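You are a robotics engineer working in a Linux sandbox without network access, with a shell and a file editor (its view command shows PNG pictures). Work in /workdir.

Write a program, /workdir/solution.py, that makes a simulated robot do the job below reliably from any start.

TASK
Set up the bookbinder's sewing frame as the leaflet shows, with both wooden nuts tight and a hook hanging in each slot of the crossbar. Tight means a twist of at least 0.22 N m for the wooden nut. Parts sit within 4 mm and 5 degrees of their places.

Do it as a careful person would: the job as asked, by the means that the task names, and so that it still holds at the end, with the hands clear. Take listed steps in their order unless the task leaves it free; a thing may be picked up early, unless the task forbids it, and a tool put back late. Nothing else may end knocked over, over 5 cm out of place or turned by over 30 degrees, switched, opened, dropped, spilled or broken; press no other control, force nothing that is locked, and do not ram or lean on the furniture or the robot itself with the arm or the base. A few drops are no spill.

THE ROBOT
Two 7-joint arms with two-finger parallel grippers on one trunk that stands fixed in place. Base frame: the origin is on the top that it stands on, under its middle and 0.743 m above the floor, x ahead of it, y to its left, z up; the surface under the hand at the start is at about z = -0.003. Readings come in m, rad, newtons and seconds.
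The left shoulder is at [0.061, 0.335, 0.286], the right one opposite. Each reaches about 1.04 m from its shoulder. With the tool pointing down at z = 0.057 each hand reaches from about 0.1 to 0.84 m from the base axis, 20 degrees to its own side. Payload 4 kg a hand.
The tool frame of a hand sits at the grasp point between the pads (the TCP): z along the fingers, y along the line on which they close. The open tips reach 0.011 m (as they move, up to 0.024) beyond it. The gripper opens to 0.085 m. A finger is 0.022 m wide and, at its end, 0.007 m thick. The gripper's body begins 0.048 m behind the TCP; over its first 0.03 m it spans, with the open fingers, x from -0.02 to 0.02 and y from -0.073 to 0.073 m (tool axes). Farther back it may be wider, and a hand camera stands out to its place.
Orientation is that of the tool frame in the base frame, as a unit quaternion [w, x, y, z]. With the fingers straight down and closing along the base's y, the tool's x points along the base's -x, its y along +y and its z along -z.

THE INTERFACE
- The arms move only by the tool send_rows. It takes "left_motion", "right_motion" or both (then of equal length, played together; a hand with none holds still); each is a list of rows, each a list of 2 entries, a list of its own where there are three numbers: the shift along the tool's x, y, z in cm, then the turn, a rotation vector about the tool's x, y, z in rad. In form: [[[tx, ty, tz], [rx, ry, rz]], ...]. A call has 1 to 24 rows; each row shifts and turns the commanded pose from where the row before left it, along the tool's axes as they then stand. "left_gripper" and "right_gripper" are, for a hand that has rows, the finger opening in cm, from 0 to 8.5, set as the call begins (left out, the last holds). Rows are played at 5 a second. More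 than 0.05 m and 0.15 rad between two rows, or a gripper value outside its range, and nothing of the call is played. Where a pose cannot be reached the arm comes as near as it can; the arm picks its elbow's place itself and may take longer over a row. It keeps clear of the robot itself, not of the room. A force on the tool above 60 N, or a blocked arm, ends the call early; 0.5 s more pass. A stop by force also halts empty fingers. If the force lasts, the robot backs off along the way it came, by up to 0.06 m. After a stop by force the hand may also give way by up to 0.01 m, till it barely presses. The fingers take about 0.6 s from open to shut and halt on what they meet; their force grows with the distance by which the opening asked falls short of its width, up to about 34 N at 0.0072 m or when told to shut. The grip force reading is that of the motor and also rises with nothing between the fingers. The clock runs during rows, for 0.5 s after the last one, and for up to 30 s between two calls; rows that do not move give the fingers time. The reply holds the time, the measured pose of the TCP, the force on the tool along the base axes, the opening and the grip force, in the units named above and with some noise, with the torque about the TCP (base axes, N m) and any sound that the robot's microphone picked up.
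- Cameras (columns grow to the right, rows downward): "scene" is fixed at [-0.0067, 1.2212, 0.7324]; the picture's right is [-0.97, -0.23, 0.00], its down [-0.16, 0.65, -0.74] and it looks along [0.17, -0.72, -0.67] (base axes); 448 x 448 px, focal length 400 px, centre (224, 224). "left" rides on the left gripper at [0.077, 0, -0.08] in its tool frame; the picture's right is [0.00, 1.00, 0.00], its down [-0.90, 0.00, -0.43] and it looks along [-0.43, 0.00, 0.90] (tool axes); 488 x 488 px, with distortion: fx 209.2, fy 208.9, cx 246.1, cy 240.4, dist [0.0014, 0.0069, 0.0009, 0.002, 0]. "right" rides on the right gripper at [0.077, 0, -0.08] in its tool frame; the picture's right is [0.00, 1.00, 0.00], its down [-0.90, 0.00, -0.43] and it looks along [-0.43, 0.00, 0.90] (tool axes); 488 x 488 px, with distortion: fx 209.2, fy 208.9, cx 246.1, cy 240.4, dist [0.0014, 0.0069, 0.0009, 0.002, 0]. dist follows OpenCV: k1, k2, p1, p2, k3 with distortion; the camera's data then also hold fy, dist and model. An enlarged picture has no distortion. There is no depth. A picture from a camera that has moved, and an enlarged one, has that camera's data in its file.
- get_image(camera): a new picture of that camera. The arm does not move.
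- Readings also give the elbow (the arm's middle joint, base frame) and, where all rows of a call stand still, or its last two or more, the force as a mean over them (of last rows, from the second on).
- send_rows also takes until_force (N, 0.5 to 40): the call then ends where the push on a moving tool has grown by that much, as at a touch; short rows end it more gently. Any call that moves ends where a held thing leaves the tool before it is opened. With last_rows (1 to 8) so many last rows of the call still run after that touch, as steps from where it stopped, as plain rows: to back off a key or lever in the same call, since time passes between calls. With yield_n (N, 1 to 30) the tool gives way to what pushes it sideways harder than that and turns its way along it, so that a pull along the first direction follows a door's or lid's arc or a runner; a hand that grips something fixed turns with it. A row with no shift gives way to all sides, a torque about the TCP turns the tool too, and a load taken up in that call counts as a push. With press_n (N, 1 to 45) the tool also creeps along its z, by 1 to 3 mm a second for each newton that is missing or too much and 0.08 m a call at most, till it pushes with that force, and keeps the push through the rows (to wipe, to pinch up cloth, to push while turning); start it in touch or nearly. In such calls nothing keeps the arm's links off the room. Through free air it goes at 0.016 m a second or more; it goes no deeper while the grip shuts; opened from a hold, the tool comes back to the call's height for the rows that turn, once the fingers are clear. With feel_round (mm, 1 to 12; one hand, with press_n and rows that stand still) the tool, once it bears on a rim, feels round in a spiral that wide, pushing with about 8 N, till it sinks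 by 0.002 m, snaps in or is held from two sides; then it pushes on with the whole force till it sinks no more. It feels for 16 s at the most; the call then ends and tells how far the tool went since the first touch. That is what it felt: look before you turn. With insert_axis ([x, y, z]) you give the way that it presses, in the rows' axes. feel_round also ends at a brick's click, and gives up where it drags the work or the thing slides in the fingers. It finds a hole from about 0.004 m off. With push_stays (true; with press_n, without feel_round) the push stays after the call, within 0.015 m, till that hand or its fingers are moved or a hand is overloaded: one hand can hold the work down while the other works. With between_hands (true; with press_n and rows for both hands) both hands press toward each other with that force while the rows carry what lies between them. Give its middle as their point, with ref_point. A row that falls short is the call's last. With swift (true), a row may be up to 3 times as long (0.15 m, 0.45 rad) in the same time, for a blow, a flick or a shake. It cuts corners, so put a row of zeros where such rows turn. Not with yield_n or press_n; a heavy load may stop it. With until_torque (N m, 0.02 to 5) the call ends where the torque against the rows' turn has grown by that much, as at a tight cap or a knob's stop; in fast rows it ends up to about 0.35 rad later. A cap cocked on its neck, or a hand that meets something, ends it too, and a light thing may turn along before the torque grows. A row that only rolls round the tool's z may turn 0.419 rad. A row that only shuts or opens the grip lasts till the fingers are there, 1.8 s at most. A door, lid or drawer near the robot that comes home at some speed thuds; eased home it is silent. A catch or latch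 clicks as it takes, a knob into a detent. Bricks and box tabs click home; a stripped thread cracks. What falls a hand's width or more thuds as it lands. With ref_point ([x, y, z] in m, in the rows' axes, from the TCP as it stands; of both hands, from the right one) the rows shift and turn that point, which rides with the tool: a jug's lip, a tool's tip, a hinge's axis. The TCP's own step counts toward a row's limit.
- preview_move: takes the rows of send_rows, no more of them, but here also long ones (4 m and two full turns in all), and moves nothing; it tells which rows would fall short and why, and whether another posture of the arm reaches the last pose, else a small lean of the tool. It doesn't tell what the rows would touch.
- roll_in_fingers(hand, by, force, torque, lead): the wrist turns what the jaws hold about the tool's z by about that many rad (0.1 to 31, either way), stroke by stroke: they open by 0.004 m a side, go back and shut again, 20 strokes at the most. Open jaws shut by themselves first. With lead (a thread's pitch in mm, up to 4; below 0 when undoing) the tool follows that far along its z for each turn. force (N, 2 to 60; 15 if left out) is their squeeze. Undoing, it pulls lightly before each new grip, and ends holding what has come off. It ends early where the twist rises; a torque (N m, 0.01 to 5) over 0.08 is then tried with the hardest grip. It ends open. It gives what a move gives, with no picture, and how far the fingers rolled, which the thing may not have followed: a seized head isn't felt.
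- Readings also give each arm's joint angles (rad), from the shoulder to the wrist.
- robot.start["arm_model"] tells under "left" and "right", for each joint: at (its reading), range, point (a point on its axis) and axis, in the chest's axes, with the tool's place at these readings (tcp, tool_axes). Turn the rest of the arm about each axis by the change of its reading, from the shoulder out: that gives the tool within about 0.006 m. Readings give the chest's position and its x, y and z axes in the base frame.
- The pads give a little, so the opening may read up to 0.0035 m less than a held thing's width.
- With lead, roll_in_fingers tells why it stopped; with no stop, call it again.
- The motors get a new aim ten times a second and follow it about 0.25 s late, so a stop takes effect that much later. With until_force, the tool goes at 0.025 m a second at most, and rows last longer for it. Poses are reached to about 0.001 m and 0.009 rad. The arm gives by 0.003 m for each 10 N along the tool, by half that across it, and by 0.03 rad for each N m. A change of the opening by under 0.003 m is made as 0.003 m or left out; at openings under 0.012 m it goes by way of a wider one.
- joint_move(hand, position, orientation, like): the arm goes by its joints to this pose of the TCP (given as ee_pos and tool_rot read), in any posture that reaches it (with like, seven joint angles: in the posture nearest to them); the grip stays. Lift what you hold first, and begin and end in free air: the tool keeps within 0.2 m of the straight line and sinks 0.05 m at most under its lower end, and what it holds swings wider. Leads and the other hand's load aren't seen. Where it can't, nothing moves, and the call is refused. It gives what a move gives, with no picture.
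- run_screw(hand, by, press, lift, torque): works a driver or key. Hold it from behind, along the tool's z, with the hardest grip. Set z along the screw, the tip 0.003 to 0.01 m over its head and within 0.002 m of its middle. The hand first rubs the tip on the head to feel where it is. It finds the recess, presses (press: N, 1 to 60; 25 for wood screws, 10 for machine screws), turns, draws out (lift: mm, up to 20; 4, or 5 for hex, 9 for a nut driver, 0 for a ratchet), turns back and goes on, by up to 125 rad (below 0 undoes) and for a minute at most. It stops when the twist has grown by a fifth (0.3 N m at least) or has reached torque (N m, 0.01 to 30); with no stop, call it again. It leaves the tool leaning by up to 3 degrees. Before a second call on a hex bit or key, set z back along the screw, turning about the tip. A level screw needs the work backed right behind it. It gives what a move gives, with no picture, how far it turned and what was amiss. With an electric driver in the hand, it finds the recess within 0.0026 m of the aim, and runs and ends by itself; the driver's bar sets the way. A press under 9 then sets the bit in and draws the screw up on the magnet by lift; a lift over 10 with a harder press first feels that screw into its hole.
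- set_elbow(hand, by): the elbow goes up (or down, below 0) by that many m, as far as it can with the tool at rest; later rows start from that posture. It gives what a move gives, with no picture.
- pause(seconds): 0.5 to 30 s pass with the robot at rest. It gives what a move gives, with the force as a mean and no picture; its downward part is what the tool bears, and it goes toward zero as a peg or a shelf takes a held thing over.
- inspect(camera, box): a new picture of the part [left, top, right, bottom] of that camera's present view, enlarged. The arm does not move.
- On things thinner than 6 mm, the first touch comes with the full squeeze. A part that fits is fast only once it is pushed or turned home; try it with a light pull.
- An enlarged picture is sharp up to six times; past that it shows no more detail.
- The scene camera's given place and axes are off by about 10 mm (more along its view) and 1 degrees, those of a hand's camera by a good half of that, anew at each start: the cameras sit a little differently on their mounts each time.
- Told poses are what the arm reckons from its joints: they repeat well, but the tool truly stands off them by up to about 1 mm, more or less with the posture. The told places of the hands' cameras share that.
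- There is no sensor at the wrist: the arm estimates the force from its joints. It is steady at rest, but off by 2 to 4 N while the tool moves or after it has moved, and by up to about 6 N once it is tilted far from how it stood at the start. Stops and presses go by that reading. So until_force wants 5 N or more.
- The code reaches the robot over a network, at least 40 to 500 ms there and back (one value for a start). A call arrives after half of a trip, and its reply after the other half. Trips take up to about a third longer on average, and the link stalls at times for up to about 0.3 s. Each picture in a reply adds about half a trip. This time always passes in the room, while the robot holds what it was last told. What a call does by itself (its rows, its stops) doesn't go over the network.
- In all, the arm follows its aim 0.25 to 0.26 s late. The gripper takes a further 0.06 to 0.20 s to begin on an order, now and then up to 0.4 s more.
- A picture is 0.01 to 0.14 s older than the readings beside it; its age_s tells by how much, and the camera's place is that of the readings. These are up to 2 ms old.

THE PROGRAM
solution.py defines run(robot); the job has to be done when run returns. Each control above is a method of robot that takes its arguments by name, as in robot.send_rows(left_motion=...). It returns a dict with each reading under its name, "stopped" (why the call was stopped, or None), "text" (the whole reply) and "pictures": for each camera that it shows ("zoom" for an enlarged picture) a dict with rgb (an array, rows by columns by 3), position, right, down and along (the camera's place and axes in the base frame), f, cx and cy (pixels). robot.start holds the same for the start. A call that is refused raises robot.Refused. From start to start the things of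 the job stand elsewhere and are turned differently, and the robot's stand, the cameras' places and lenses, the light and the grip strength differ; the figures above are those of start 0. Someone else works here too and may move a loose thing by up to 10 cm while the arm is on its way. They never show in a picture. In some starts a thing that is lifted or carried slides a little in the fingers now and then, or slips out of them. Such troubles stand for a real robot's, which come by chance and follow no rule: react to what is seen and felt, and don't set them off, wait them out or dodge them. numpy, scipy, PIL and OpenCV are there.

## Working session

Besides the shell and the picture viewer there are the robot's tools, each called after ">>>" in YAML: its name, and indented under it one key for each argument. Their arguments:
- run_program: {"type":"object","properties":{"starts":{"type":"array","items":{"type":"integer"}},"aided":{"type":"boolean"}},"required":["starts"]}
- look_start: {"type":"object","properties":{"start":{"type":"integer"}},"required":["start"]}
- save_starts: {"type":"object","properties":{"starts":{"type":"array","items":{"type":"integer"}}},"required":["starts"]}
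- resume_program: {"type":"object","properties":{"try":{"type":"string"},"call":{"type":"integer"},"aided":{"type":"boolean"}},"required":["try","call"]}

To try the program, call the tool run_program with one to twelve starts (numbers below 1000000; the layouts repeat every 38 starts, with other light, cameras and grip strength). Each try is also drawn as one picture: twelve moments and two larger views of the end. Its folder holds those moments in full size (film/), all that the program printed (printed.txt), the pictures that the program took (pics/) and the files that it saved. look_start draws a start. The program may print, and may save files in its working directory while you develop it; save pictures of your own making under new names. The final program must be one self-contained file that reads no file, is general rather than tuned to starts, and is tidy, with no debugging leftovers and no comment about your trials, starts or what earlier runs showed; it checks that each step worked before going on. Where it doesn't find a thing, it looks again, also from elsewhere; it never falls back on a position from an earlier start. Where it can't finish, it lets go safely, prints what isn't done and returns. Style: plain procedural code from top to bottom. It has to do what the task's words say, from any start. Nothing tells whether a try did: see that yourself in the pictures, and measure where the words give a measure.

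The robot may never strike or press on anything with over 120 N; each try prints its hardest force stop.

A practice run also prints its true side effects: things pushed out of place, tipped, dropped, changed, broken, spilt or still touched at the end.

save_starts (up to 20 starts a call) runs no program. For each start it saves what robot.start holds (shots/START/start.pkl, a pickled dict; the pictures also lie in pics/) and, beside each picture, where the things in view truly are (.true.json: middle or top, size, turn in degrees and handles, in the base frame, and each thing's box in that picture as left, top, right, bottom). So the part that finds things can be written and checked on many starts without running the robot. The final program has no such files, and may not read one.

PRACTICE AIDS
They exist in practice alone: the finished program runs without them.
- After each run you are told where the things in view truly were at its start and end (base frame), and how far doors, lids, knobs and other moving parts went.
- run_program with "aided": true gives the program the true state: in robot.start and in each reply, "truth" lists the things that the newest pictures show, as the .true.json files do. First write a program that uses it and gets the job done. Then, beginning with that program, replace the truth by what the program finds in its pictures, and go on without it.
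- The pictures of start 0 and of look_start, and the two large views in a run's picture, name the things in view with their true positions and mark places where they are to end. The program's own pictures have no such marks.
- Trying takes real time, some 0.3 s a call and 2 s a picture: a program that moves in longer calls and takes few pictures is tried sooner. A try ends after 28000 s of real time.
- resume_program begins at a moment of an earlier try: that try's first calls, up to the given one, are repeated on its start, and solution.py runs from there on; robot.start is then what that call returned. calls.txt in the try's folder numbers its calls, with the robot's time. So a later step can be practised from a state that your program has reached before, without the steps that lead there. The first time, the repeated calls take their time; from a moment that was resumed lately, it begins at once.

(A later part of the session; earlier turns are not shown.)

```bash
cd /workdir; head -c 29000 src/f_do.py
```

```text
# ---------------------------------------------------------------- looking closely

CLOSE_UPS = {"upright": [[0, 0, 0.185, 0.04], [0, 0, 0.02, 0.04]], "crossbar": [[0, 0, 0.02, 0.09]],
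             "nut": [[0, 0, 0.012, 0.04]], "hook": [[0, 0, -0.015, 0.05]]}
CLOSE_REACHES = (0.008, 0.006, 0.004, 0.002, 0.001)
LEAST_SUPPORT = 0.5


def close_ups(part):
    return moved(part.pose, np.array(CLOSE_UPS[part.kind]) * job.scale)


def look_twice(hand, tool, balls):
    """Goes beside a tool pose and then to it; returns pictures of balls and of the held part from both places."""
    part, pictures = job.held[hand], []
    sides = tool @ shift(y=np.array([-0.07, 0.07]))
    cost = crowding(hand, posture(hand, sides), opening_now(hand), 0.06, load_balls(hand), [part])
    cost[np.abs(posture(hand, sides) - posture(hand, tool)).max(1) > 1] = np.inf
    for move, pose in (travel, sides[cost.argmin()] if np.isfinite(cost.min()) else tool), (slide, tool):
        move(hand, pose)
        pictures += look(hand, np.vstack([close_ups(part), balls]) if part else balls)
    return pictures


def look_from(views, costs, balls):
    """Pictures of balls from one of the cheapest of these tool poses, not always the same; none if none is free."""
    costs, options = costs + job.random.random(len(views)), []
    for hand in SIDE:
        total = costs + crowding(hand, posture(hand, views), WIDE_OPEN, 0.06, both_arms=False)
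        options.append((total.min() + 0.5 * job.parked[hand], hand, views[total.argmin()]))
    cost, hand, view = min(options, key=lambda option: option[0])
    if np.isinf(cost):
        return []
    park(OTHER[hand])
    return look_twice(hand, view, balls)


def look_at(part, balls):
    """Pictures of balls from over a part."""
    tools, costs = grasps(part.kind, part.pose)
    distances = np.array([[0.09], [0.13], [0.19]])
    views = drawn_back(tools, part.kind, part.pose, distances).reshape(-1, 4, 4)
    return look_from(views, (costs + 2 * np.abs(tilt_of(tools)) + 20 * distances).ravel(), balls)


def look_at_bow(hook):
    """Pictures of a hanging hook from so low that its bow shows under the crossbar."""
    yaws, tilts, distances = grid((np.arange(4) + 0.5) * np.pi / 2, [-0.3, -0.5, -0.7], [0.17, 0.2]).T
    eyes = hook.pose @ turn("z", yaws) @ shift(-distances, 0, 0.18 * distances)
    return look_from(eyes @ downward(0, tilts) @ inv(CAMERA), 10 * distances, close_ups(hook))


def measure_spin(part, pictures, name, span):
    """Finds how a round part is turned about its axis, by edges that look alike every span."""
    place, poses = part.pose[:3, 3], part.pose @ turn("z", -span / 2) @ turns(round(span / 0.26), span)
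    best_fit(part, poses, pictures, [0.0007, 0.0007, 0, 0, 0, 0, 0.12, 0], (0.003, 0.002, 0.001, 0.0005), [name])
    part.pose[:3, 3] = place


def measure_bow(part, pictures, size=240, thickness=16, play=6):
    """Finds how a hook is turned about its shank: its brass wire has to cover what is yellower than the background."""
    poses, scores, pixel = part.pose @ turns(360), np.zeros(360), WIRE_THICKNESS * job.scale / thickness
    wires = apply(poses, WIRE * job.scale)
    middle, span = wires.mean((0, 1)), (np.arange(size) - size / 2) * pixel
    for picture in [picture for picture in pictures if picture.focal[0] > 1.4 * pictures[0].focal[0]]:
        eye = picture.pose[:3, 3]
        sight = middle - eye
        across = unit(np.cross(part.pose[:3, 2], sight))
        axes = np.stack([across, np.cross(unit(sight), across)])
        pixels = project(picture, middle + span[:, None] * axes[0] + span[:, None, None] * axes[1])
        patch = np.uint8(np.clip(80 * (log_colours(picture, pixels) - 2.45), 0, 255))
        yellower = (np.float32(patch) - cv2.medianBlur(patch, 5 * thickness + 1)) @ [0.5, 0.5, -1]
        contrast = np.float32(np.clip(yellower / 10 - 1, -1, 1) * sample(picture.past_palm, pixels))
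        outlines = ((wires - eye) @ axes.T) * (sight @ sight) / ((wires - eye) @ sight)[..., None] / pixel + size / 2 - play
        for k, points in enumerate(outlines):
            mask = cv2.polylines(np.zeros((size - 2 * play,) * 2, np.uint8), [np.int32(16 * points)], False, 255, thickness - 1, cv2.LINE_AA, 4)
            scores[k] += cv2.matchTemplate(contrast, np.float32(mask), cv2.TM_CCORR).max()
    part.pose = poses[gaussian_filter1d(scores, 2, mode="wrap").argmax()]


def measure(part, poses, pictures, leeway, axes=None):
    """Fits a part to close pictures, then its finer edges; returns the support."""
    hung = part.kind == "hook" and all(map(stands, poses)) and not hand_with(part)
    names = [part.kind] + ["shank"] * (part.kind == "hook" and not hung)
    support = best_fit(part, poses, pictures, leeway, CLOSE_REACHES, names, axes)
    if part.kind == "hook" and lies(part.pose) and not hand_with(part):  # its bow may have passed for its knob
        swapped = part.pose @ sized(shift(z=-0.037)) @ turn("x", np.pi)
        support = best_fit(part, [part.pose, swapped], pictures, leeway, CLOSE_REACHES, names)
    if part.kind == "crossbar":
        fit(part, pictures, np.multiply(leeway, 0.5), (0.002, 0.001), ["crossbar", "chamfers"], axes)
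    elif part.kind == "upright" and not part.seat:
        measure_spin(part, pictures, "tenon", np.pi / 2)
    elif hung and not part.seat:
        measure_spin(part, pictures, "rail", np.pi)
    elif part.kind == "hook" and not hung:
        measure_bow(part, pictures)
    return support


def measure_resting(part, pictures, poses=None, rise=0.003):
    """Measures a part that rests on something, starting from each of poses if any; tells whether it is there."""
    before = part.pose
    poses = [before] if poses is None else poses
    lean = 0.12 if len(poses) > 1 else 0.04 * (abs(before[2, 2]) < 0.9999)
    leeway = [0.005, 0.005, rise, lean * (part.kind != "crossbar"), lean, 0.02 if part.seat else 0.1, 0, 0]
    if measure(part, poses, pictures, leeway, shift(*middle_of(part)) @ turn("z", heading(before[:3, 0]))) < LEAST_SUPPORT:
        part.pose = before
        return False
    slant = np.cross(part.pose[:3, 2], [0, 0, np.sign(part.pose[2, 2])])
    if norm(slant) < (0.03 if part.kind == "crossbar" else 0.12):
        part.pose = motion([*middle_of(part), *slant]) @ shift(*-middle_of(part)) @ part.pose
    return True


def measure_held(hand, pictures):
    """Measures how the part sits in the fingers, where it may have slid and turned; tells whether it was seen."""
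    part, tool = job.held[hand], tool_now(hand)
    carried = [SimpleNamespace(**{**vars(p), "pose": tool @ inv(p.tool) @ p.pose, "tool": tool}) for p in pictures]
    pads = tool @ shift(z=tip_length(opening_now(hand)) - PAD) @ turn("y", -tilt_of(tool))
    drops, tilts = grid(np.arange(0, 0.04 if part.kind == "upright" else 0.016, 0.008), [0, -0.08, 0.08, -0.16, 0.16]).T
    poses = shift(z=-drops) @ pads @ turn("y", tilts) @ inv(pads) @ tool @ part.in_hand
    leeway = [0.0005 if part.kind in ("nut", "hook") else 0.003, 0.0005, 0.004, 0.004, 0.03, 0.004, 0, 0]
    seen = measure(part, poses, carried, leeway, pads) >= LEAST_SUPPORT
    if seen:
        part.in_hand = inv(tool) @ part.pose
    part.pose = tool @ part.in_hand
    return seen


def measure_base(base, pictures):
    """Measures the bed or the seated crossbar."""
    before = base.pose
    support = measure(base, [before], pictures, [0.004, 0.004, 0.002, 0, 0, 0.02, 0, 0])
    after, base.pose = base.pose, before
    if support < LEAST_SUPPORT:
        job.bed_missed = base is job.bed
        raise Trouble(f"the {base.kind} is not where it was")
    relocate(base, after)


def lose(part):
    """Forgets a part, so that it is sought anew around where it last was."""
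    job.parts = [other for other in job.parts if other is not part]
    job.held = {hand: None if held is part else held for hand, held in job.held.items()}
    job.lost_at, job.in_vain = middle_of(part)[:2], 0


def confirm(part, pictures):
    """Checks that a part is where it was put, if need be from elsewhere."""
    if not (measure_resting(part, pictures) or measure_resting(part, look_at(part, close_ups(part)))):
        lose(part)
        raise Trouble(f"the {part.kind} is not where it was put")


def check_from(hand, tool, part):
    """Confirms a part from this tool pose; a hook is measured together with its slot."""
    base = part.seat.base if part.seat and part.kind == "hook" else None
    pictures = look_twice(hand, tool, np.vstack([close_ups(each) for each in (part, base) if each]))
    if base:
        measure_base(base, pictures)
    confirm(part, pictures)


def examine(kind):
    """Looks closely at what may be the missing parts of a kind; tells whether none is missing any more."""
    if len(parts_of(kind)) < COUNT[kind]:
        for part, poses in [(part, poses) for part, poses in suspects(kind) if is_wanted(part)][:4]:
            if is_wanted(part):
                job.doubts.append(part.pose[:3, 3])
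                pictures = look_at(part, [[*middle_of(part), 0.12 if kind in SPINE else 0.055]])
                if measure_resting(part, pictures, poses, 0.006) and is_wanted(part):
                    add_part(part)
    return len(parts_of(kind)) == COUNT[kind]


def seek(kind):
    """Maps the table anew to find missing parts, first only around where one was lost."""
    if job.lost_at is None or job.in_vain:
        survey()
    else:
        survey(job.lost_at, 0.38)
    if not examine(kind):
        raise Trouble(f"one {kind} is not to be seen")


# ---------------------------------------------------------------- handling the parts

SEARCH = np.array([[0, 0, 0], [0, 0, 1], [0, 0, -1], [0, 1, 0], [0, -1, 0], [1, 0, 0], [-1, 0, 0]])
YAW_STEP = {"upright": 0.04, "crossbar": 0.012, "nut": 0.0, "hook": 0.12}
TURNING_FREELY, TIGHT, MOST_TWIST = 0.07, 0.26, 0.5  # N m


def pick_up(part, seat):
    """Goes over a part, measures it, grips it so that it can reach the seat, and lifts it; returns the hand."""
    measured = False
    for _ in range(4):
        cost, hand, grasp = plan_move(part, part.pose, seat)
        if np.isinf(cost):
            raise Trouble(f"no grasp takes the {part.kind} to its place")
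        hover = drawn_back(grasp, part.kind, part.pose)
        change = inv(job.aim[hand]) @ hover
        if measured and norm(change[:3, 3]) < 0.025 and norm(rotation_vector(change)) < 0.45:
            break
        park(OTHER[hand])
        measured = measure_resting(part, look_twice(hand, hover, close_ups(part)))
        if not measured:
            job.doubts.append(part.pose[:3, 3])
            lose(part)
            raise Trouble(f"the {part.kind} is not where it was")
    else:
        raise Trouble(f"the {part.kind} keeps moving")
    width, in_hand, middle = grip_width(part.kind, part.pose), inv(grasp) @ part.pose, middle_of(part)
    if abs(in_hand[1, 2]) > 0.7:
        width = SOLIDS[part.kind][-1][1] * job.scale
    part.tried.append(grasp)
    slide(hand, hover, **{hand + "_gripper": 100 * (width + SPARE)})
    if slide(hand, grasp, 0.005, until_force=7) and tool_now(hand)[2, 3] > grasp[2, 3] + 0.003:
        raise Trouble(f"the fingers met something on their way to the {part.kind}")
    if not measure_resting(part, look(hand, close_ups(part)), rise=0) or norm(middle_of(part) - middle) > 0.004:
        raise Trouble(f"the {part.kind} is not between the fingers")
    set_grip(hand, 0)
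    if not -0.005 < opening_now(hand) - width < 0.002:
        set_grip(hand, width + SPARE)
        raise Trouble(f"the fingers missed the {part.kind}")
    job.held[hand], part.in_hand, part.width, part.setbacks = part, in_hand, width, 0
    if slide(hand, shift(z=0.02) @ hover, 0.01):
        raise Trouble(f"lifting the {part.kind} was stopped: {job.reading['stopped']}")
    return hand


def line_up(hand, seat, goal):
    """Measures the held part and its seat, from beside goal and from above it; returns the goal as it then is."""
    part = job.held[hand]
    above = shift(z=seat.entry + 0.05) @ goal @ inv(part.in_hand)
    mouth = [*goal[:2, 3], seat.base.pose[2, 3] if seat.base is job.bed else goal[2, 3], 0.2 if part.kind == "crossbar" else 0.05]
    pictures = look_twice(hand, above, [mouth])
    if not measure_held(hand, pictures) and seat.base:
        raise Trouble(f"the {part.kind} is not to be seen in the fingers")
    if seat.base:
        measure_base(seat.base, pictures)
    return goals_of(seat)[nearest(goals_of(seat), part.pose)]


def lower(hand, seat, goal):
    """Lowers the held part toward goal, truing its line on the way; returns how far it stops above goal.

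    Where it meets the rim, it is lifted again and tried a little to each side.
    """
    part, correction = job.held[hand], np.zeros(2)
    tip = np.array([[0, 0, -seat.entry * (part.kind == "hook")]])
    for height in seat.entry + np.array([0.024, 0.016, 0.009, 0.004]):
        slide(hand, shift(*correction, height) @ goal @ inv(part.in_hand), 0.015)
        correction += (apply(goal, tip) - apply(part.pose, tip))[0, :2]
    for x, y, yaw in SEARCH * [0.0015, 0.0015, YAW_STEP[part.kind]]:
        tool = shift(*correction) @ goal @ shift(x, y) @ turn("z", yaw) @ inv(part.in_hand)
        slide(hand, shift(z=height) @ tool, 0.003)
        slide(hand, shift(z=-0.003) @ tool, 0.003, until_force=6.5)
        short = tool_now(hand)[2, 3] - tool[2, 3]
        if short < seat.proud + 0.003:
            slide(hand, shift(z=short + 0.001) @ tool)
            break
        height = min(short, seat.entry) + 0.005
    return short


def let_go(hand, part):
    """Opens the fingers, lifts them off the part and checks where it stays."""
    set_grip(hand, part.width + SPARE)
    slide(hand, shift(z=HOVER + max(part_balls(part)[:, 2].max() - job.aim[hand][2, 3], 0)) @ job.aim[hand], 0.015)
    set_grip(hand, WIDE_OPEN)
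    check_from(hand, job.aim[hand], part)


def put_down(hand, seat):
    """Carries the held part over its seat, measures both, lowers it home and lets go."""
    part = job.held[hand]
    part.setbacks += 1
    for _ in range(4):
        tools = goals_of(seat) @ inv(part.in_hand)
        costs = place_cost(hand, tools, part.width, part, seat) + 0.3 * norm(rotation_vector(inv(tools) @ job.aim[hand]), axis=1)
        if np.isinf(costs.min()):
            raise Trouble(f"the {part.kind} cannot reach its place as it is held")
        goal = line_up(hand, seat, goals_of(seat)[costs.argmin()])
        if norm(rotation_vector(inv(goal) @ part.pose)) < 0.15:
            short = lower(hand, seat, goal)
            if short < seat.proud + 0.003:
                break
            slide(hand, shift(z=seat.entry + 0.025 - short) @ job.aim[hand], 0.01)
    else:
        raise Trouble(f"the {part.kind} does not go in")
    part.pose = goals_of(seat)[0] if part.kind == "crossbar" else shift(z=short * (part.kind == "nut")) @ goal
    job.held[hand], part.seat, part.setbacks = None, seat if seat.base else None, 0
    part.fallen, part.done = part.fallen or lies(goal), bool(part.seat) and part.kind not in FINISH
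    let_go(hand, part)


def set_aside(hand):
    spares = sorted(spare_seats(job.held[hand]), key=lambda spare: plan_for(job.held[hand], spare))
    if not spares:
        raise Trouble(f"there is no room to set the {job.held[hand].kind} down")
    put_down(hand, spares[0])


def twist_now(hand):
    return job.reading[hand + "_moment"][2]


def let_nut_go(hand):
    """Opens the fingers at rest; returns the twist that they had held, which is free of the reading's drift."""
    play(hand, [STILL, STILL])
    held = twist_now(hand)
    set_grip(hand, WIDTH["nut"] * job.scale + SPARE)
    job.aim[hand] = tool_now(hand)
    return held - twist_now(hand)


def greatest_twist(hand, poses):
    """Turns the nut on through these poses until it stands a tight twist; returns the twist that it stood."""
    greatest = 0.0
    for k, pose in enumerate(poses):
        if opening_now(hand) > WIDTH["nut"] * job.scale + SPARE / 2:
            idle = twist_now(hand)
            set_grip(hand, 0)
        follow(hand, [pose])
        if twist_now(hand) - idle > TIGHT or k == len(poses) - 1:
            greatest = max(greatest, let_nut_go(hand))
            if greatest > TIGHT:
                break
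    return greatest


def reach_for(part, clockwise=True):
    """Brings open fingers round a seated part; returns the hand and the tool poses of a stroke that turns it."""
    (hand, stroke), before = plan_turning(part), part.pose
    stroke = stroke if clockwise else stroke[::-1]
    park(OTHER[hand])
    check_from(hand, shift(z=HOVER) @ stroke[0], part)
    stroke = shift(*(part.pose - before)[:2, 3]) @ stroke
    park(OTHER[hand])
    travel(hand, shift(z=HOVER) @ stroke[0])
    set_grip(hand, part.width + SPARE)
    if slide(hand, stroke[0], 0.005, until_force=7) and tool_now(hand)[2, 3] > stroke[0, 2, 3] + 0.003:
        raise Trouble(f"the fingers met something on their way to the {part.kind}")
    return hand, stroke


def tighten(nut):
    """Turns a nut down stroke by stroke; once it no longer turns freely, its twist is tried."""
    hand, stroke = reach_for(nut)
    sinking = shift(z=-np.arange(len(stroke)) * TURN_STEP * PITCH / (2 * np.pi)) @ stroke
    nudges = nut.pose @ turn("z", -0.07 * np.arange(1, 12)) @ inv(nut.pose) @ stroke[0]
    stops = 0
    for _ in range(int(50 / TURN_STEP / len(stroke)) + 3):
        set_grip(hand, 0)
        stops = stops + 1 if follow(hand, sinking[nearest(stroke, job.aim[hand]) + 1:], until_torque=MOST_TWIST) else 0
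        resists = let_nut_go(hand) > TURNING_FREELY or stops > 0
        follow(hand, stroke[:nearest(stroke, job.aim[hand]) + 1:2][::-1], swift=True)
        tight = resists and (greatest_twist(hand, nudges) > TIGHT or stops > 2)
        if tight:
            break
    nut.pose = goals_of(nut.seat)[0]
    let_go(hand, nut)
    nut.done = tight and nut.pose[2, 3] < goals_of(nut.seat)[0, 2, 3] + 0.004
    if not nut.done:
        raise Trouble("the nut does not come tight")


def set_true(hook):
    """Turns and slides a hanging hook to the middle of its slot, unless it is there."""
    if hook.fallen:
        pictures = look_at_bow(hook)
        measure_resting(hook, pictures)
        measure_bow(hook, pictures)
    offset = inv(goals_of(hook.seat)[0]) @ hook.pose
    angle, hook.setbacks = heading(offset[:3, 0]), hook.setbacks + 1
    hook.done = max(abs(offset[0, 3]) / 0.0005, abs(angle) / 0.015) < 2 + hook.setbacks
    if hook.done:
        return
    hand, stroke = reach_for(hook, clockwise=angle > 0)
    set_grip(hand, 0)
    angles = np.minimum(TURN_STEP * np.arange(len(stroke)), abs(angle)) * -np.sign(angle)
    poses = shift(*(goals_of(hook.seat)[0] - hook.pose)[:2, 3]) @ hook.pose @ turn("z", angles)
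    if follow(hand, shift(z=0.002) @ poses @ inv(hook.pose) @ stroke[0], until_force=12):
        set_grip(hand, hook.width + SPARE)
        raise Trouble("the hook sticks in its slot")
    slide(hand, shift(z=-0.002) @ job.aim[hand])
    hook.pose = poses[-1]
    let_go(hand, hook)


FINISH = {"nut": tighten, "hook": set_true}


# ---------------------------------------------------------------- the job

def open_seats():
    """The empty seats of the leaflet's next step."""
    bar = next(iter(parts_of("crossbar")), None)
    steps = [("upright", job.bed, shift(POST_X, 0, -TENON)), ("crossbar", job.bed, shift([0], 0, SHOULDER_HEIGHT - TENON)),
             ("nut", bar, shift(POST_X, 0, BAR_HEIGHT)), ("hook", bar, shift(SLOT_X, 0, BAR_HEIGHT))]
    for kind, base, poses in steps:
        taken = [part.seat.pose for part in parts_of(kind) if part.seat]
        seats = [new_seat(kind, base, pose) for pose in sized(poses) if all(norm(pose - other) > 0.02 for other in taken)]
        if seats:
            return seats
    return []


def next_step():
    """Does the next thing that the job needs; returns False once all is done and checked."""
    if job.bed is None or job.bed_missed:
        job.bed_missed = False
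        survey()
        find_bed()
        take_stock()
        for kind in COUNT:
            examine(kind)
        return True
    for part in job.parts:
        if part.seat and not part.done:
            FINISH[part.kind](part)
            return True
    seats = open_seats()
    if not seats:
        pictures = look_at(parts_of("crossbar")[0], [])
        for part in parts_of("nut") + parts_of("hook"):
            confirm(part, pictures)
        return False
    loose = [part for part in parts_of(seats[0].kind) if not part.seat]
    held = [part for part in loose if hand_with(part)]
    if held and held[0].setbacks > 2:
        set_aside(hand_with(held[0]))
    elif not held and len(loose) < len(seats):
        seek(seats[0].kind)
    else:
        in_a_seat = [part for part in loose for seat in seats if norm((goals_of(seat)[0] - part.pose)[:3, 3]) < 0.03]
        moves = [(part, seat_for(part, seat)) for part in held or in_a_seat or loose for seat in seats]
        cost, part, seat = min(((plan_for(*move), *move) for move in moves), key=lambda option: option[0])
        if np.isinf(cost):
            seat = spare_seat(part, seat)
        put_down(hand_with(part) or pick_up(part, seat), seat)
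    return True


def back_off():
    """After trouble: takes the hands from the work, upward or along the fingers."""
    for hand in SIDE:
        steps = np.linspace(0, HOVER, 8)
        poses = np.vstack([job.aim[hand] @ shift(z=-steps * (job.held[hand] is None)), shift(z=steps) @ job.aim[hand]])
        cost = crowding(hand, posture(hand, poses), opening_now(hand), 0.04, load_balls(hand), [job.held[hand]])
        slide(hand, poses[cost.argmin() if np.isfinite(cost.min()) else -1], 0.015)
        if job.held[hand] is None:
            set_grip(hand, WIDE_OPEN)


def clear_hands():
    for hand in SIDE:
        if job.held[hand]:
            set_aside(hand)
        park(hand)


def persist(step, most):
    """Repeats a step until it has nothing left to do, backing off after each trouble."""
    troubled = False
    for _ in range(most):
        try:
            if troubled:
                back_off()
            troubled = False
            if not step():
                return
        except (Trouble, job.robot.Refused) as trouble:
            print("Trouble:", trouble)
            troubled = True


def run(robot):
    begin(robot)
    persist(next_step, 40)
    persist(clear_hands, 3)
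    for kind, count in COUNT.items():
        done = sum(part.done for part in parts_of(kind))
        if done < count:
            print(f"Not done: {count - done} of {count} {kind}(s) not fitted")
```

```bash
cd /workdir; tail -c +29001 src/f_do.py
```

```text
(no output)
```

```bash
cd /workdir; cat dev/wrap.py; cat dev/off.py; cat dev/lg.sh; cat dev/v.py; cat solution.py; ls dev; ls runs | tail -20; df -h /workdir | tail -1
```

```text
"""Development wrapper: runs dev/main.py, logs against the truth and saves what the fits saw."""
import sys,pickle,time,traceback,copy,os
import numpy as np
np.set_printoptions(precision=1,suppress=True,linewidth=200,legacy='1.25')
NAME={'bed':'sewing frame bed','upright':'frame upright','crossbar':'crossbar','nut':'wooden nut','hook':'tape hook'}
CENTRE={'bed':(0,-.049,-.017),'upright':(0,0,.1065),'crossbar':(0,0,.01),'nut':(0,0,.0125),'hook':(0,0,-.0193)}
STRIP=False
DROP={}
def go(robot,M,max_trouble=99,body=None):
    j=M.job; log=open('log.txt','w'); truth={'now':[],'all':[]}; recs=[]; t0=time.time()
    def L(*a): print('%6.1f'%j.reading.get('time',0),*a,file=log,flush=True)
    class Spy:
        start=robot.start; Refused=robot.Refused
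        def __getattr__(s,name):
            f=getattr(robot,name)
            def g(**kw):
                if 'until_torque' in kw and max(j.reading[h+'_finger_force'] for h in M.SIDE)>41 and STRIP: kw['until_torque']=3
                try: r=f(**kw)
                except robot.Refused as e:
                    h=kw.get('hand'); L('REFUSED',name,e,h and j.reading[h+'_joint angles'],np.round(kw.get('like',0),2).tolist()); raise
                if r.get('truth'): truth['last']=r['truth']
                if r.get('truth') and r.get('pictures'):
                    truth['now']=list(r['truth'])+(truth['now'] if name=='inspect' else [])
                    for t in r['truth']:
                        if not any(t['name']==u['name'] and np.allclose(t['centre'],u['centre'],atol=.003) for u in truth['all']): truth['all'].append(t)
                if name in('send_rows','joint_move','roll_in_fingers'):
                    h=kw.get('hand') or ('left' if 'left_motion' in kw else 'right')
                    extra=[l[:170] for l in r['text'].split('\n') if l and not l.startswith(('left_','right_','chest','time','left joints','right joints','stopped'))]
                    opts={k:v for k,v in kw.items() if k not in(h+'_motion','hand','position','orientation','like')}
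                    if r['stopped'] or extra or opts: print('%6.1f'%r['time'],'  ',name[:5],h[0],opts,'p',r[h+'_ee_pos'],'F',r[h+'_force'],'M',r[h+'_moment'],'w',r[h+'_grip_width'],(r['stopped'] or '').replace('the force on the tool changed by as much as was asked','force')[:200],extra or '',file=log,flush=True)
                return r
            return g
    np_=M.new_picture
    def new_picture(hand,data):
        p=np_(hand,data); p.data=dict(data,rgb=np.asarray(data['rgb'],np.uint8)); p.reading={k:v for k,v in j.reading.items() if k not in('pictures','text','truth')}; return p
    M.new_picture=new_picture
    def err(part):
        c=M.apply(part.pose,np.array([CENTRE[part.kind]])*j.scale)[0]; ts=[t for t in truth['now'] if t['name']==NAME[part.kind]] or [t for t in truth['all'] if t['name']==NAME[part.kind]]
        if not ts: return 'at %s'%(c*1000)
        t=min(ts,key=lambda t:np.linalg.norm(c-t['centre'])); sym={'upright':90,'nut':1,'hook':360 if part.pose[2,3]>.15 else 180}.get(part.kind,180); yaw=np.degrees(np.arctan2(part.pose[1,0],part.pose[0,0]))
        return 'at %s err %s yaw %.1f tilt %.1f/%s'%((c*1000).round(),(c-t['centre'])*1000,(yaw-t['yaw']+sym/2)%sym-sym/2,np.degrees(np.arccos(min(1,part.pose[2,2]))),t['tilt'])
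    def record(tag,part,before,pictures,support):
        L(tag,part.kind,'sup %.2f'%support,'moved',(part.pose-before)[:3,3]*1000,err(part))
        recs.append(1); pickle.dump([dict(tag=tag,kind=part.kind,before=before,after=part.pose,support=support,pictures=[(p.hand,p.data,p.reading) for p in pictures],truth=truth['now'],scale=j.scale,table=j.table,mount=dict(j.mount),others=[(q.kind,q.pose) for q in j.parts if q is not part],held={h:(q.kind,q.in_hand,q.pose) for h,q in j.held.items() if q and q is not part})],open('fits%03d.pkl'%len(recs),'wb'))
    me=M.measure
    def measure(part,poses,pictures,*a,**k):
        b=poses[0]; s=me(part,poses,pictures,*a,**k); record({'measure_held':'held','measure_base':'base'}.get(sys._getframe(1).f_code.co_name,'rest'),part,b,pictures,s); return s
    M.measure=measure
    ts=M.take_stock; su=M.suspects; surveys=[]
    def snapshot():
        snap=dict(raw=[(p.hand,p.data,p.reading) for p in j.pictures],depths=[p.depth for p in j.pictures],votes=list(j.votes),cloud=j.cloud,mount=dict(j.mount),known_free=j.known_free,reading=j.pictures[-1].reading if j.pictures else None,truth=list(truth['all']),scale=j.scale,table=j.table,parts=[(q.kind,q.pose) for q in j.parts])
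        pickle.dump(snap,open('survey%s.pkl'%(len(surveys) or ''),'wb')); surveys.append(1); truth['now']=[]
    def take_stock():
        snapshot(); ts(); L('stock scale %.4f table %.1f'%(j.scale,j.table*1000),'bed',err(j.bed))
        for p in j.parts: L('  found',p.kind,err(p))
    def suspects(kind):
        snapshot(); r=su(kind)
        for p,poses in [e for e in r if M.is_wanted(e[0])][:3]: L('  suspect',len(surveys)-1,kind,len(poses),err(p))
        return r
    M.take_stock=take_stock; M.suspects=suspects
    sv=M.survey
    def survey(*a): truth['all'].clear(); sv(*a)
    M.survey=survey; states=[]
    def state():
        pickle.dump({k:v for k,v in vars(j).items() if k not in('robot','pictures','first_pictures','reading')}|dict(reading={k:v for k,v in j.reading.items() if k!='pictures'}),open('state%d.pkl'%len(states),'wb')); states.append(1); return len(states)-1
    def traced(name,show=lambda r:''):
        f=getattr(M,name)
        def g(*a,**k):
            name in('lower','let_nut_go','plan_turning') or L('>',name,*[x if isinstance(x,str) else getattr(x,'kind','') for x in a])
            try: r=f(*a,**k)
            except M.Trouble as e: L('!!',name,e,'state',state()); raise
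            if show(r): L('<',name,show(r))
            return r
        setattr(M,name,g)
    for n in('survey','put_down','tighten','seek','set_aside','spare_seat','look_at','set_true','reach_for'): traced(n)
    M.FINISH.update(nut=M.tighten,hook=M.set_true); mb=M.measure_bow
    def measure_bow(part,pictures):
        b=part.pose; mb(part,pictures)
        if part.seat: record('side',part,b,pictures,1)
    M.measure_bow=measure_bow
    traced('pick_up',lambda h:'%s tilt %.0f'%(h,np.degrees(M.tilt_of(j.aim[h])))); traced('lower',lambda r:'short %.1f'%(r*1000))
    traced('plan_turning',lambda r:'%s tilt %.0f n %d'%(r[0],np.degrees(M.tilt_of(r[1][0])),len(r[1])))
    traced('let_nut_go',lambda r:'%.2f'%r)
    sw=M.swing; rnd=np.random.default_rng(int(1e4*robot.start['left_ee_pos'][0])+len(DROP))
    def swing(hand,*a):
        sw(hand,*a); p=j.held[hand]
        if p and DROP.get(p.kind,0)>0 and not p.fallen and rnd.random()<.45:
            DROP[p.kind]-=1; L('TEST DROP',p.kind,p.pose[:3,3]*1000); j.robot.send_rows(**{hand+'_motion':[M.STILL],hand+'_gripper':8.5}); M.set_grip(hand,0)
    M.swing=swing
    bo=M.back_off; count=[]
    def back_off(*a):
        count.append(1)
        if len(count)>max_trouble: raise KeyboardInterrupt
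        return bo(*a)
    M.back_off=back_off
    try: body(Spy(),L,truth,recs,record) if body else M.run(Spy())
    except KeyboardInterrupt: print('stopped by the wrapper')
    except Exception: traceback.print_exc(file=log); print(traceback.format_exc()[-400:])
    if truth['now']: import fin; L('FINAL',fin.report(truth['now']))
    state(); L('end; real %.0f s, cpu %.0f s, %d MB'%(time.time()-t0,time.process_time(),__import__('resource').getrusage(0).ru_maxrss/1024))
import sys,os; sys.path.insert(0,'/workdir/dev'); os.system('python /workdir/dev/build.py')
import main as M, pickle, numpy as np, time, cv2, glob
from mont import mont
from truth import things
np.set_printoptions(precision=4,suppress=True,linewidth=200,legacy='1.25')
j=M.job
def load(run,n=''):
    d=pickle.load(open(f'/workdir/runs/{run}/survey{n}.pkl','rb')); j.snapshot=d
    class R: start=d['reading']
    M.begin(R); j.mount=d['mount']; j.votes=d['votes'] if 'depths' in d else []; j.cloud=d['cloud']; j.known_free=d['known_free']
    for hand,data,reading in d['raw']:
        j.reading=reading; p=M.new_picture(hand,data); p.rgb=data['rgb']
        if 'depths' in d: p.depth=d['depths'][len(j.pictures)]; j.pictures.append(p)
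        else: M.add_to_map(p)
    if 'depths' not in d:
        d['depths']=[p.depth for p in j.pictures]; d['votes']=j.votes; pickle.dump(d,open(f'/workdir/runs/{run}/survey.pkl','wb'))
    j.reading=d['reading']; M.rebuild_map()
    T=list(d['truth']); i=int(run.split('start')[1])%38
    for t in things(i if i!=9 else 47):
        if not any(t['name']==u['name'] and np.allclose(t['centre'][:2],u['centre'][:2],atol=.004) for u in T): T.append(t)
    return T
def topview(T=(),k=2):
    X=j.cloud; H=np.full((220,140),-1.,np.float32); i=np.round((X[:,1]+1)/.01).astype(int); c=np.round((X[:,0]+.3)/.01).astype(int); ok=(i>=0)&(c>=0)&(i<220)&(c<140)
    np.maximum.at(H,(i[ok],c[ok]),X[ok,2]); v=cv2.applyColorMap(np.clip((H+.05)*255/.35,0,255).astype(np.uint8),cv2.COLORMAP_TURBO)[...,::-1]*(H>-.5)[...,None]
    G=M.grid(np.arange(220)*.01-1,np.arange(140)*.01-.3)[:,::-1]; out=((G@j.room[:,:2].T+j.room[:,2]).max(1)>0).reshape(220,140); v[out&(H<-.5)]=70
    v=cv2.resize(v.astype(np.uint8),None,fx=k,fy=k,interpolation=0); px=lambda p:(int((p[0]+.305)*100*k),int((p[1]+1.005)*100*k))
    for t in T:
        if t['name'] in('wooden nut','frame upright','crossbar','tape hook'): cv2.circle(v,px(t['centre']),4,(255,255,255))
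    for p in j.pictures: cv2.circle(v,px(p.pose[:3,3]),1,(255,0,255),-1)
    return np.ascontiguousarray(v[::-1])
RUNS=sorted([f.split('/')[3] for f in glob.glob('/workdir/runs/014_*/survey.pkl')],key=lambda r:int(r.split('start')[1]))

NAME={'bed':'sewing frame bed','upright':'frame upright','crossbar':'crossbar','nut':'wooden nut','hook':'tape hook'}
def truepose(kind,t,s):
    c=np.array(t['centre']); T=M.shift(*c)@M.turn('z',np.radians(t['yaw']))
    if kind=='upright' and t['tilt']>45: T=T@M.turn('x',-np.pi/2)
    return T@M.shift(*(np.array({'bed':(0,.049,.017),'upright':(0,0,-.1065),'crossbar':(0,0,-.01),'nut':(0,0,-.0125),'hook':(0,0,.0193)}[kind])*s))
def tscale(T): b=[t for t in T if t['name']=='sewing frame bed'][0]; return b['size'][0]/.34,b['foot_top_z'][0]

def recs(run): return [r for f in sorted(glob.glob(f'/workdir/runs/{run}/fits*.pkl')) for r in pickle.load(open(f,'rb'))]
def setup(r):
    class R: start=r['pictures'][0][2]
    M.begin(R); j.mount=r['mount']; j.scale=r['scale']; j.table=r['table']; j.parts=[M.new_part(k,p) for k,p in r['others']]; pics=[]
    for h,d,rd in r['pictures']:
        j.reading=rd; p=M.new_picture(h,d); p.rgb=d['rgb']; pics.append(p)
    for h,(k,ih,P) in r.get('held',{}).items():
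        q=[q for q in j.parts if q.kind==k and np.allclose(q.pose,P)][0]; q.in_hand=ih; j.held[h]=q
    if r['tag']=='held':
        for p in pics: p.pose=pics[-1].tool@np.linalg.inv(p.tool)@p.pose; p.tool=pics[-1].tool
    return M.new_part(r['kind'],r['before']),pics
def true_of(r):
    ts=[t for t in r['truth'] if t['name']==NAME[r['kind']]]
    return min((truepose(r['kind'],t,r['scale']) for t in ts),key=lambda P:np.linalg.norm(P[:3,3]-r['after'][:3,3])) if ts else None
def draw(p,part,names,k=1.5,crop=None):
    im=cv2.resize(p.rgb,None,fx=k,fy=k,interpolation=cv2.INTER_CUBIC); E=np.vstack([M.EDGES[n] for n in names]); X=M.outline(p,part.pose,E)[0]; seen=M.in_sight(p,part,X)
    for u,s in zip((M.project(p,X)+.5)*k-.5,seen):
        if s: cv2.circle(im,(int(u[0]*16),int(u[1]*16)),18,(0,255,255),-1,cv2.LINE_AA,4)
    return im
def load2(run,n):
    """a later survey, with the first one's pictures"""
    load(run); first=j.pictures; T0=j.snapshot['truth']; s=pickle.load(open(f'/workdir/runs/{run}/survey1.pkl','rb'))['scale']
    ghosts=[M.new_part(k,truepose(k,t,s)) for t in load(run) for k in M.COUNT if t['name']==NAME[k]]
    load(run,n); d=j.snapshot; j.first_pictures=first; j.scale,j.table=d['scale'],d['table']; j.parts=[M.new_part(k,p) for k,p in d['parts']]; j.in_vain=1
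    j.first_places=np.vstack([M.part_balls(g) for g in ghosts]); j.erased+=[M.part_balls(p)[:,:3] for p in j.parts]; M.rebuild_map()
    j.bed=M.new_part('bed',truepose('bed',[t for t in T0 if t['name']==NAME['bed']][0],s))
    return d['truth']
def state(run,n):
    j.dead_ends={h:[] for h in M.SIDE}; vars(j).update(pickle.load(open(f'/workdir/runs/{run}/state{n}.pkl','rb'))); j.pictures=[]
#!/bin/bash
# lg.sh run from to [all]
awk -v a=$2 -v b=$3 '$1>=a && $1<=b' /workdir/runs/$1/log.txt | { [ -n "$4" ] && cat || grep -v "send_"; } | sed -E "s/ moved \[[^]]*\]//; s/stopped in row ([0-9]+) \([a-z ]*\)/stop \1/; s/; the commanded pose.*//; s/([0-9]\.[0-9]{4})[0-9]+/\1/g; s/  +/ /g" | cut -c1-170
"""v.py run tag:kind:index[:pic,pic] ... : overlays of recorded fits"""
from off import *
R=recs(sys.argv[1]); ims=[]
for a in sys.argv[2:]:
    a=a.split(':'); r=[r for r in R if r['tag']==a[0] and r['kind']==a[1]][int(a[2])]; part,pics=setup(r); part.pose=r['after']
    names=[part.kind]+{'upright':['tenon'],'hook':['shank']}.get(part.kind,[])
    ims+=[draw(pics[int(k)],part,names,1) for k in (a[3].split(',') if len(a)>3 else range(len(pics)))]
mont(ims,'/tmp/a.png',min(4,len(ims)))
import sys; sys.path.insert(0,'/workdir/dev')
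import main as M, wrap
wrap.DROP={'hook':2}
def run(robot): wrap.go(robot,M,max_trouble=10)
__pycache__
bow1.py
bow2.py
bow3.py
bow4.py
bow5.py
build.py
cal.py
d1.py
d2.py
d3.py
d4.py
d5.py
d6.py
ed.py
exp1.py
exp2.py
fin.py
g1.py
h1.py
h2.py
h3.py
h4.py
h5.py
kin.py
lg.sh
main.py
mont.py
off.py
p1.py
p10.py
p2.py
p3.py
p4.py
p5.py
p6.py
p7.py
p8.py
p9.py
par.sh
plib.py
prof.py
scan.py
scan2.py
scan3.py
scan4.py
scan5.py
scan6.py
stats.py
stereo.py
t1.py
t10.py
t2.py
t3.py
t4.py
t5.py
t6.py
t7.py
t8.py
t9.py
truth.py
v.py
v2.py
vis0.py
vis1.py
wrap.py
wrapper_solution.py
029_start13
029_start15
029_start18
029_start19
029_start21
029_start29
029_start33
029_start34
029_start35
029_start4
030_start0
030_start1
030_start13
030_start2
030_start3
030_start5
bows.pkl
drops.pkl
held2.pkl
heldhooks.pkl
/dev/vda        252G   15G   67G  19% /
```

```bash
cd /workdir; cat dev/bow5.py; cat dev/fin.py; for r in 0 1 2 3 5 13; do echo == $r; grep -E "side|FINAL|!!|TEST" runs/030_start$r/log.txt | sed -E "s/ moved \[[^]]*\]//" | cut -c1-200; done
```

```text
exec(open('bow3.py').read().split('rows=[]')[0])
rows=[];ims=[]
W=np.float32([.5,.5,-1])
for n,d in enumerate(D):
    if n in(60,61) or not 25<abs(d['grip'])<155: continue
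    ks=(d['true']+np.r_[-14:15,180-30:180+31:2])%360; S=0
    for p,v,o in d['P']:
        ms=[np.float32(cv2.polylines(np.zeros((size-2*play,)*2,np.uint8),[np.int32(16*q)],False,255,thickness-1,cv2.LINE_AA,4))/255 for q in o[ks]]
        x=np.float32(p)-cv2.medianBlur(p,5*thickness+1); f=norm(x,axis=-1); c=x@W
        V=[np.clip(f/16-1,-1,1),np.clip(c/8-1,-1,1),np.clip(np.minimum(f/16-1,c/8+.5),-1,1),np.clip(np.minimum(f/16-1,c/8-.3),-1,1),np.clip(c/12-1,-1,1)]
        S=S+np.array([score(c*v,ms) for c in V])/len(d['P'])
    S=np.vstack([S,(S[0]+S[1])/2,(S[0]+2*S[1])/3])
    r=[(s[:29].max()-s[29:].max(),abs(gaussian_filter1d(s[:29],2).argmax()-14)) for s in S]
    rows.append(r)
    if min(x[0] for x in r[1:])<.4: print(n,d['run'],'tilt %.0f grip %.0f'%(d['tilt'],d['grip']),' '.join('%5.2f/%d'%x for x in r))
rows=np.array(rows); print(np.percentile(rows[:,:,0],[0,5,25,50],axis=0).round(2),np.percentile(rows[:,:,1],[50,90,100],axis=0),rows[:,:,1].mean(0))
"""fin.py pattern: where the parts truly are at the end of aided runs, in the bed's frame"""
import sys,glob,pickle,numpy as np
np.set_printoptions(precision=1,suppress=True,linewidth=200,legacy='1.25')
def report(T):
    U=[]
    for t in T:
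        if not any(t['name']==u['name'] and np.allclose(t['centre'],u['centre'],atol=.004) for u in U): U.append(t)
    b=[t for t in U if t['name']=='sewing frame bed']
    if not b: return 'no bed'
    b=b[0]; s=b['size'][0]/.34; a=np.radians(b['yaw']); R=np.array([[np.cos(a),np.sin(a),0],[-np.sin(a),np.cos(a),0],[0,0,1]]); out=[]
    for n,xs,z,sym in(('frame upright',(-.135,.135),.0968,90),('crossbar',(0,),.177,180),('wooden nut',(-.135,.135),.1995,1e-9),('tape hook',(-.063,0,.063),.1672,360)):
        for t in U:
            if t['name']==n:
                c=R@(np.array(t['centre'])-b['centre']); e=min((c-np.array([x,-.05,z])*s*[1,-1,1] for x in xs),key=np.linalg.norm)
                out.append('%s%s y%.1f t%s'%(n.split()[-1][0],e*1000,(t['yaw']-b['yaw']+sym/2)%sym-sym/2,t['tilt']))
    return ' '.join(' '.join(out).split())
if __name__=='__main__':
    for d in sorted(glob.glob('/workdir/runs/'+sys.argv[1])):
        f=sorted(glob.glob(d+'/fits*.pkl'))
        if f: T=pickle.load(open(f[-1],'rb'))[-1]['truth']; print(d.split('/')[-1],report(T))
    print(T[0])
== 0
 935.9 TEST DROP hook [311.6 194.4 261.1]
 938.7 !! put_down the hook slipped out of the fingers state 0
1092.2 TEST DROP hook [294.7 227.3 259.5]
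1095.0 !! put_down the hook slipped out of the fingers state 1
1282.5 side hook sup 1.00 at [332. 322. 180.] err [ 1.2 -0.9  0.4] yaw -2.9 tilt 0.0/0
1335.7 side hook sup 1.00 at [330. 324. 180.] err [ 0.3 -0.2  0.2] yaw -3.8 tilt 0.0/0
1394.4 side hook sup 1.00 at [333. 324. 179.] err [ 0.5  0.5 -0.6] yaw 3.2 tilt 0.0/0
1449.3 side hook sup 1.00 at [330. 325. 179.] err [-0.4  0.5 -0.6] yaw -3.8 tilt 0.0/0
1513.3 side hook sup 1.00 at [330. 324. 179.] err [-0.3  0.5 -0.6] yaw -4.7 tilt 0.0/0
1740.1 !! put_down the hook cannot reach its place as it is held state 2
1745.9 !! spare_seat no grasp takes the hook to its place state 3
1749.5 !! spare_seat no grasp takes the hook to its place state 4
1753.1 !! spare_seat no grasp takes the hook to its place state 5
1756.6 !! spare_seat no grasp takes the hook to its place state 6
1760.0 !! spare_seat no grasp takes the hook to its place state 7
1763.6 !! spare_seat no grasp takes the hook to its place state 8
1767.1 !! spare_seat no grasp takes the hook to its place state 9
1770.7 !! spare_seat no grasp takes the hook to its place state 10
1770.7 FINAL u[-0.6 0.9 0.3] y-1.0 t0 u[0.5 0.1 0.3] y0.0 t0 c[-0.5 0.4 0.1] y0.0 t0 n[ 0.5 0.1 -0.2] y-0.0 t0 n[-0.6 0.9 -0.2] y0.0 t0 h[-1.4 0.4 0.8] y-1.0 t0 h[1.4 0.8 0.8] y4.0 t0 h[ -0.4 -0.7 101
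== 1
 696.0 !! pick_up the nut is not between the fingers state 0
 709.2 !! pick_up the nut is not where it was state 1
1104.7 TEST DROP hook [440.1 264.6 312.9]
1107.5 !! put_down the hook slipped out of the fingers state 2
1436.2 !! pick_up no grasp takes the hook to its place state 3
1593.9 side hook sup 1.00 at [496. 290. 189.] err [-0.1 -0.7 -0.2] yaw -2.8 tilt 0.0/0
1633.0 FINAL u[-0.4 -0.6 0.1] y-1.0 t0 u[-0.6 0.4 0.1] y-1.0 t0 c[ 0. -0.6 0.3] y0.0 t0 n[-0.6 0.4 0. ] y0.0 t0 n[-0.4 -0.6 0. ] y0.0 t0 h[-0. 0.4 0.4] y-1.0 t0 h[ 2. -0.6 0.4] y0.0 t0 h[ 0. -1.6 0.4]
== 2
1089.2 TEST DROP hook [323.3 343.3 311.5]
1092.1 !! put_down the hook slipped out of the fingers state 0
1241.5 TEST DROP hook [321.7 347.9 312.4]
1244.4 !! put_down the hook slipped out of the fingers state 1
1538.5 side hook sup 1.00 at [386. 374. 188.] err [-0.2 -0.7  0. ] yaw -3.6 tilt 0.0/0
1599.3 side hook sup 1.00 at [387. 376. 188.] err [ 0.  -0.3  0.2] yaw -3.8 tilt 0.0/0
1756.2 side hook sup 1.00 at [332. 410. 188.] err [-0.2  0.9 -0.4] yaw -2.7 tilt 0.0/0
1813.4 side hook sup 1.00 at [333. 410. 188.] err [ 0.2  0.1 -0.4] yaw -2.8 tilt 0.0/0
1835.7 FINAL u[0.8 1.3 0.5] y-2.0 t0 u[ 0.6 -1.7 0.5] y-1.0 t0 c[ 1. -0.6 0.2] y-1.0 t0 n[ 0.8 1.3 -0.1] y0.0 t0 n[ 0.6 -1.7 -0.1] y-0.0 t0 h[ 0.1 -1.1 0.4] y1.0 t0 h[ 0.7 -1.1 0.4] y-1.0 t0 h[ 1.7 -0
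== 3
 894.4 TEST DROP hook [258.3 327.8 300.5]
 897.3 !! put_down the hook slipped out of the fingers state 0
1092.1 side hook sup 1.00 at [311. 361. 178.] err [ 0.7 -0.9 -0.3] yaw -3.1 tilt 0.0/0
1163.2 side hook sup 1.00 at [311. 363. 178.] err [-0.5  0.6  0.2] yaw -4.2 tilt 0.0/0
1195.0 TEST DROP hook [158.6 208.8 301.8]
1197.9 !! put_down the hook slipped out of the fingers state 1
1560.5 FINAL u[ 0.6 -0.8 -0.1] y-1.0 t0 u[ 1. 0.5 -0.1] y0.0 t0 c[ 0.2 0.7 -0.5] y0.0 t0 n[ 0.6 -0.8 -0.1] y0.0 t0 n[ 1. 0.5 -0.1] y0.0 t0 h[-0. 0.7 0.3] y-1.0 t0 h[0.2 0.7 0.3] y-1.0 t0 h[ 0.9 -0.2 0
== 5
 597.7 !! seek one nut is not to be seen state 0
 785.7 !! look_at the right arm finds no free way state 1
 785.7 !! seek the right arm finds no free way state 2
1553.7 TEST DROP hook [326.  217.2 224.7]
1556.8 !! put_down the hook slipped out of the fingers state 3
1696.5 !! pick_up the right arm was stopped: stopped (right hand): the arm was blocked; the commanded pose is now the measured one state 4
1736.5 TEST DROP hook [182.6 227.9 391.7]
1739.4 !! put_down the hook slipped out of the fingers state 5
2098.8 !! put_down the hook slipped out of the fingers state 6
2306.8 side hook sup 1.00 at [332. 528. 181.] err [0.5 0.1 0.2] yaw 2.7 tilt 0.0/0
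2369.8 side hook sup 1.00 at [334. 530. 181.] err [-0.4  0.3 -0. ] yaw 2.7 tilt 0.0/0
2432.8 side hook sup 1.00 at [333. 527. 181.] err [ 0.7 -0.1  0.1] yaw 4.7 tilt 0.0/0
2447.1 FINAL u[-0.1 0.6 0.4] y-1.0 t0 u[ 0.7 -0.7 0.4] y0.0 t0 c[ 0.5 -0.5 -0.2] y0.0 t0 n[ 0.7 -0.7 -0.4] y0.0 t0 n[-0.1 0.6 -0.4] y0.0 t0 h[ 1.9 0.8 -0.1] y1.0 t0 h[ 0.1 0.4 -0.1] y0.0 t0 h[-0.4 -0.
== 13
 913.1 !! put_down the nut is not to be seen in the fingers state 0
 924.9 !! put_down the nut is not to be seen in the fingers state 1
 936.6 !! put_down the nut is not to be seen in the fingers state 2
 941.3 > set_aside left
1465.8 TEST DROP hook [ 272.8 -137.9  294.9]
1468.7 !! put_down the hook slipped out of the fingers state 3
1610.6 !! pick_up the hook is not between the fingers state 4
1663.3 !! pick_up the hook is not where it was state 5
1815.1 !! seek one hook is not to be seen state 6
2143.6 !! spare_seat no grasp takes the hook to its place state 7
2155.7 !! spare_seat no grasp takes the hook to its place state 8
2162.5 !! spare_seat no grasp takes the hook to its place state 9
2169.3 !! spare_seat no grasp takes the hook to its place state 10
2169.3 FINAL u[ 0.3 -0.4 -0.1] y0.0 t0 u[ 0.5 0.2 -0.1] y0.0 t0 c[-0.1 -0.1 -0.9] y0.0 t0 n[0.5 0.2 0. ] y-0.0 t0 n[ 0.3 -0.4 0. ] y-0.0 t0 h[ 29.4 -35.7 -141.2] y-78.0 t82 h[-1.2 1. -0.2] y0.0 t0 h[-
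```

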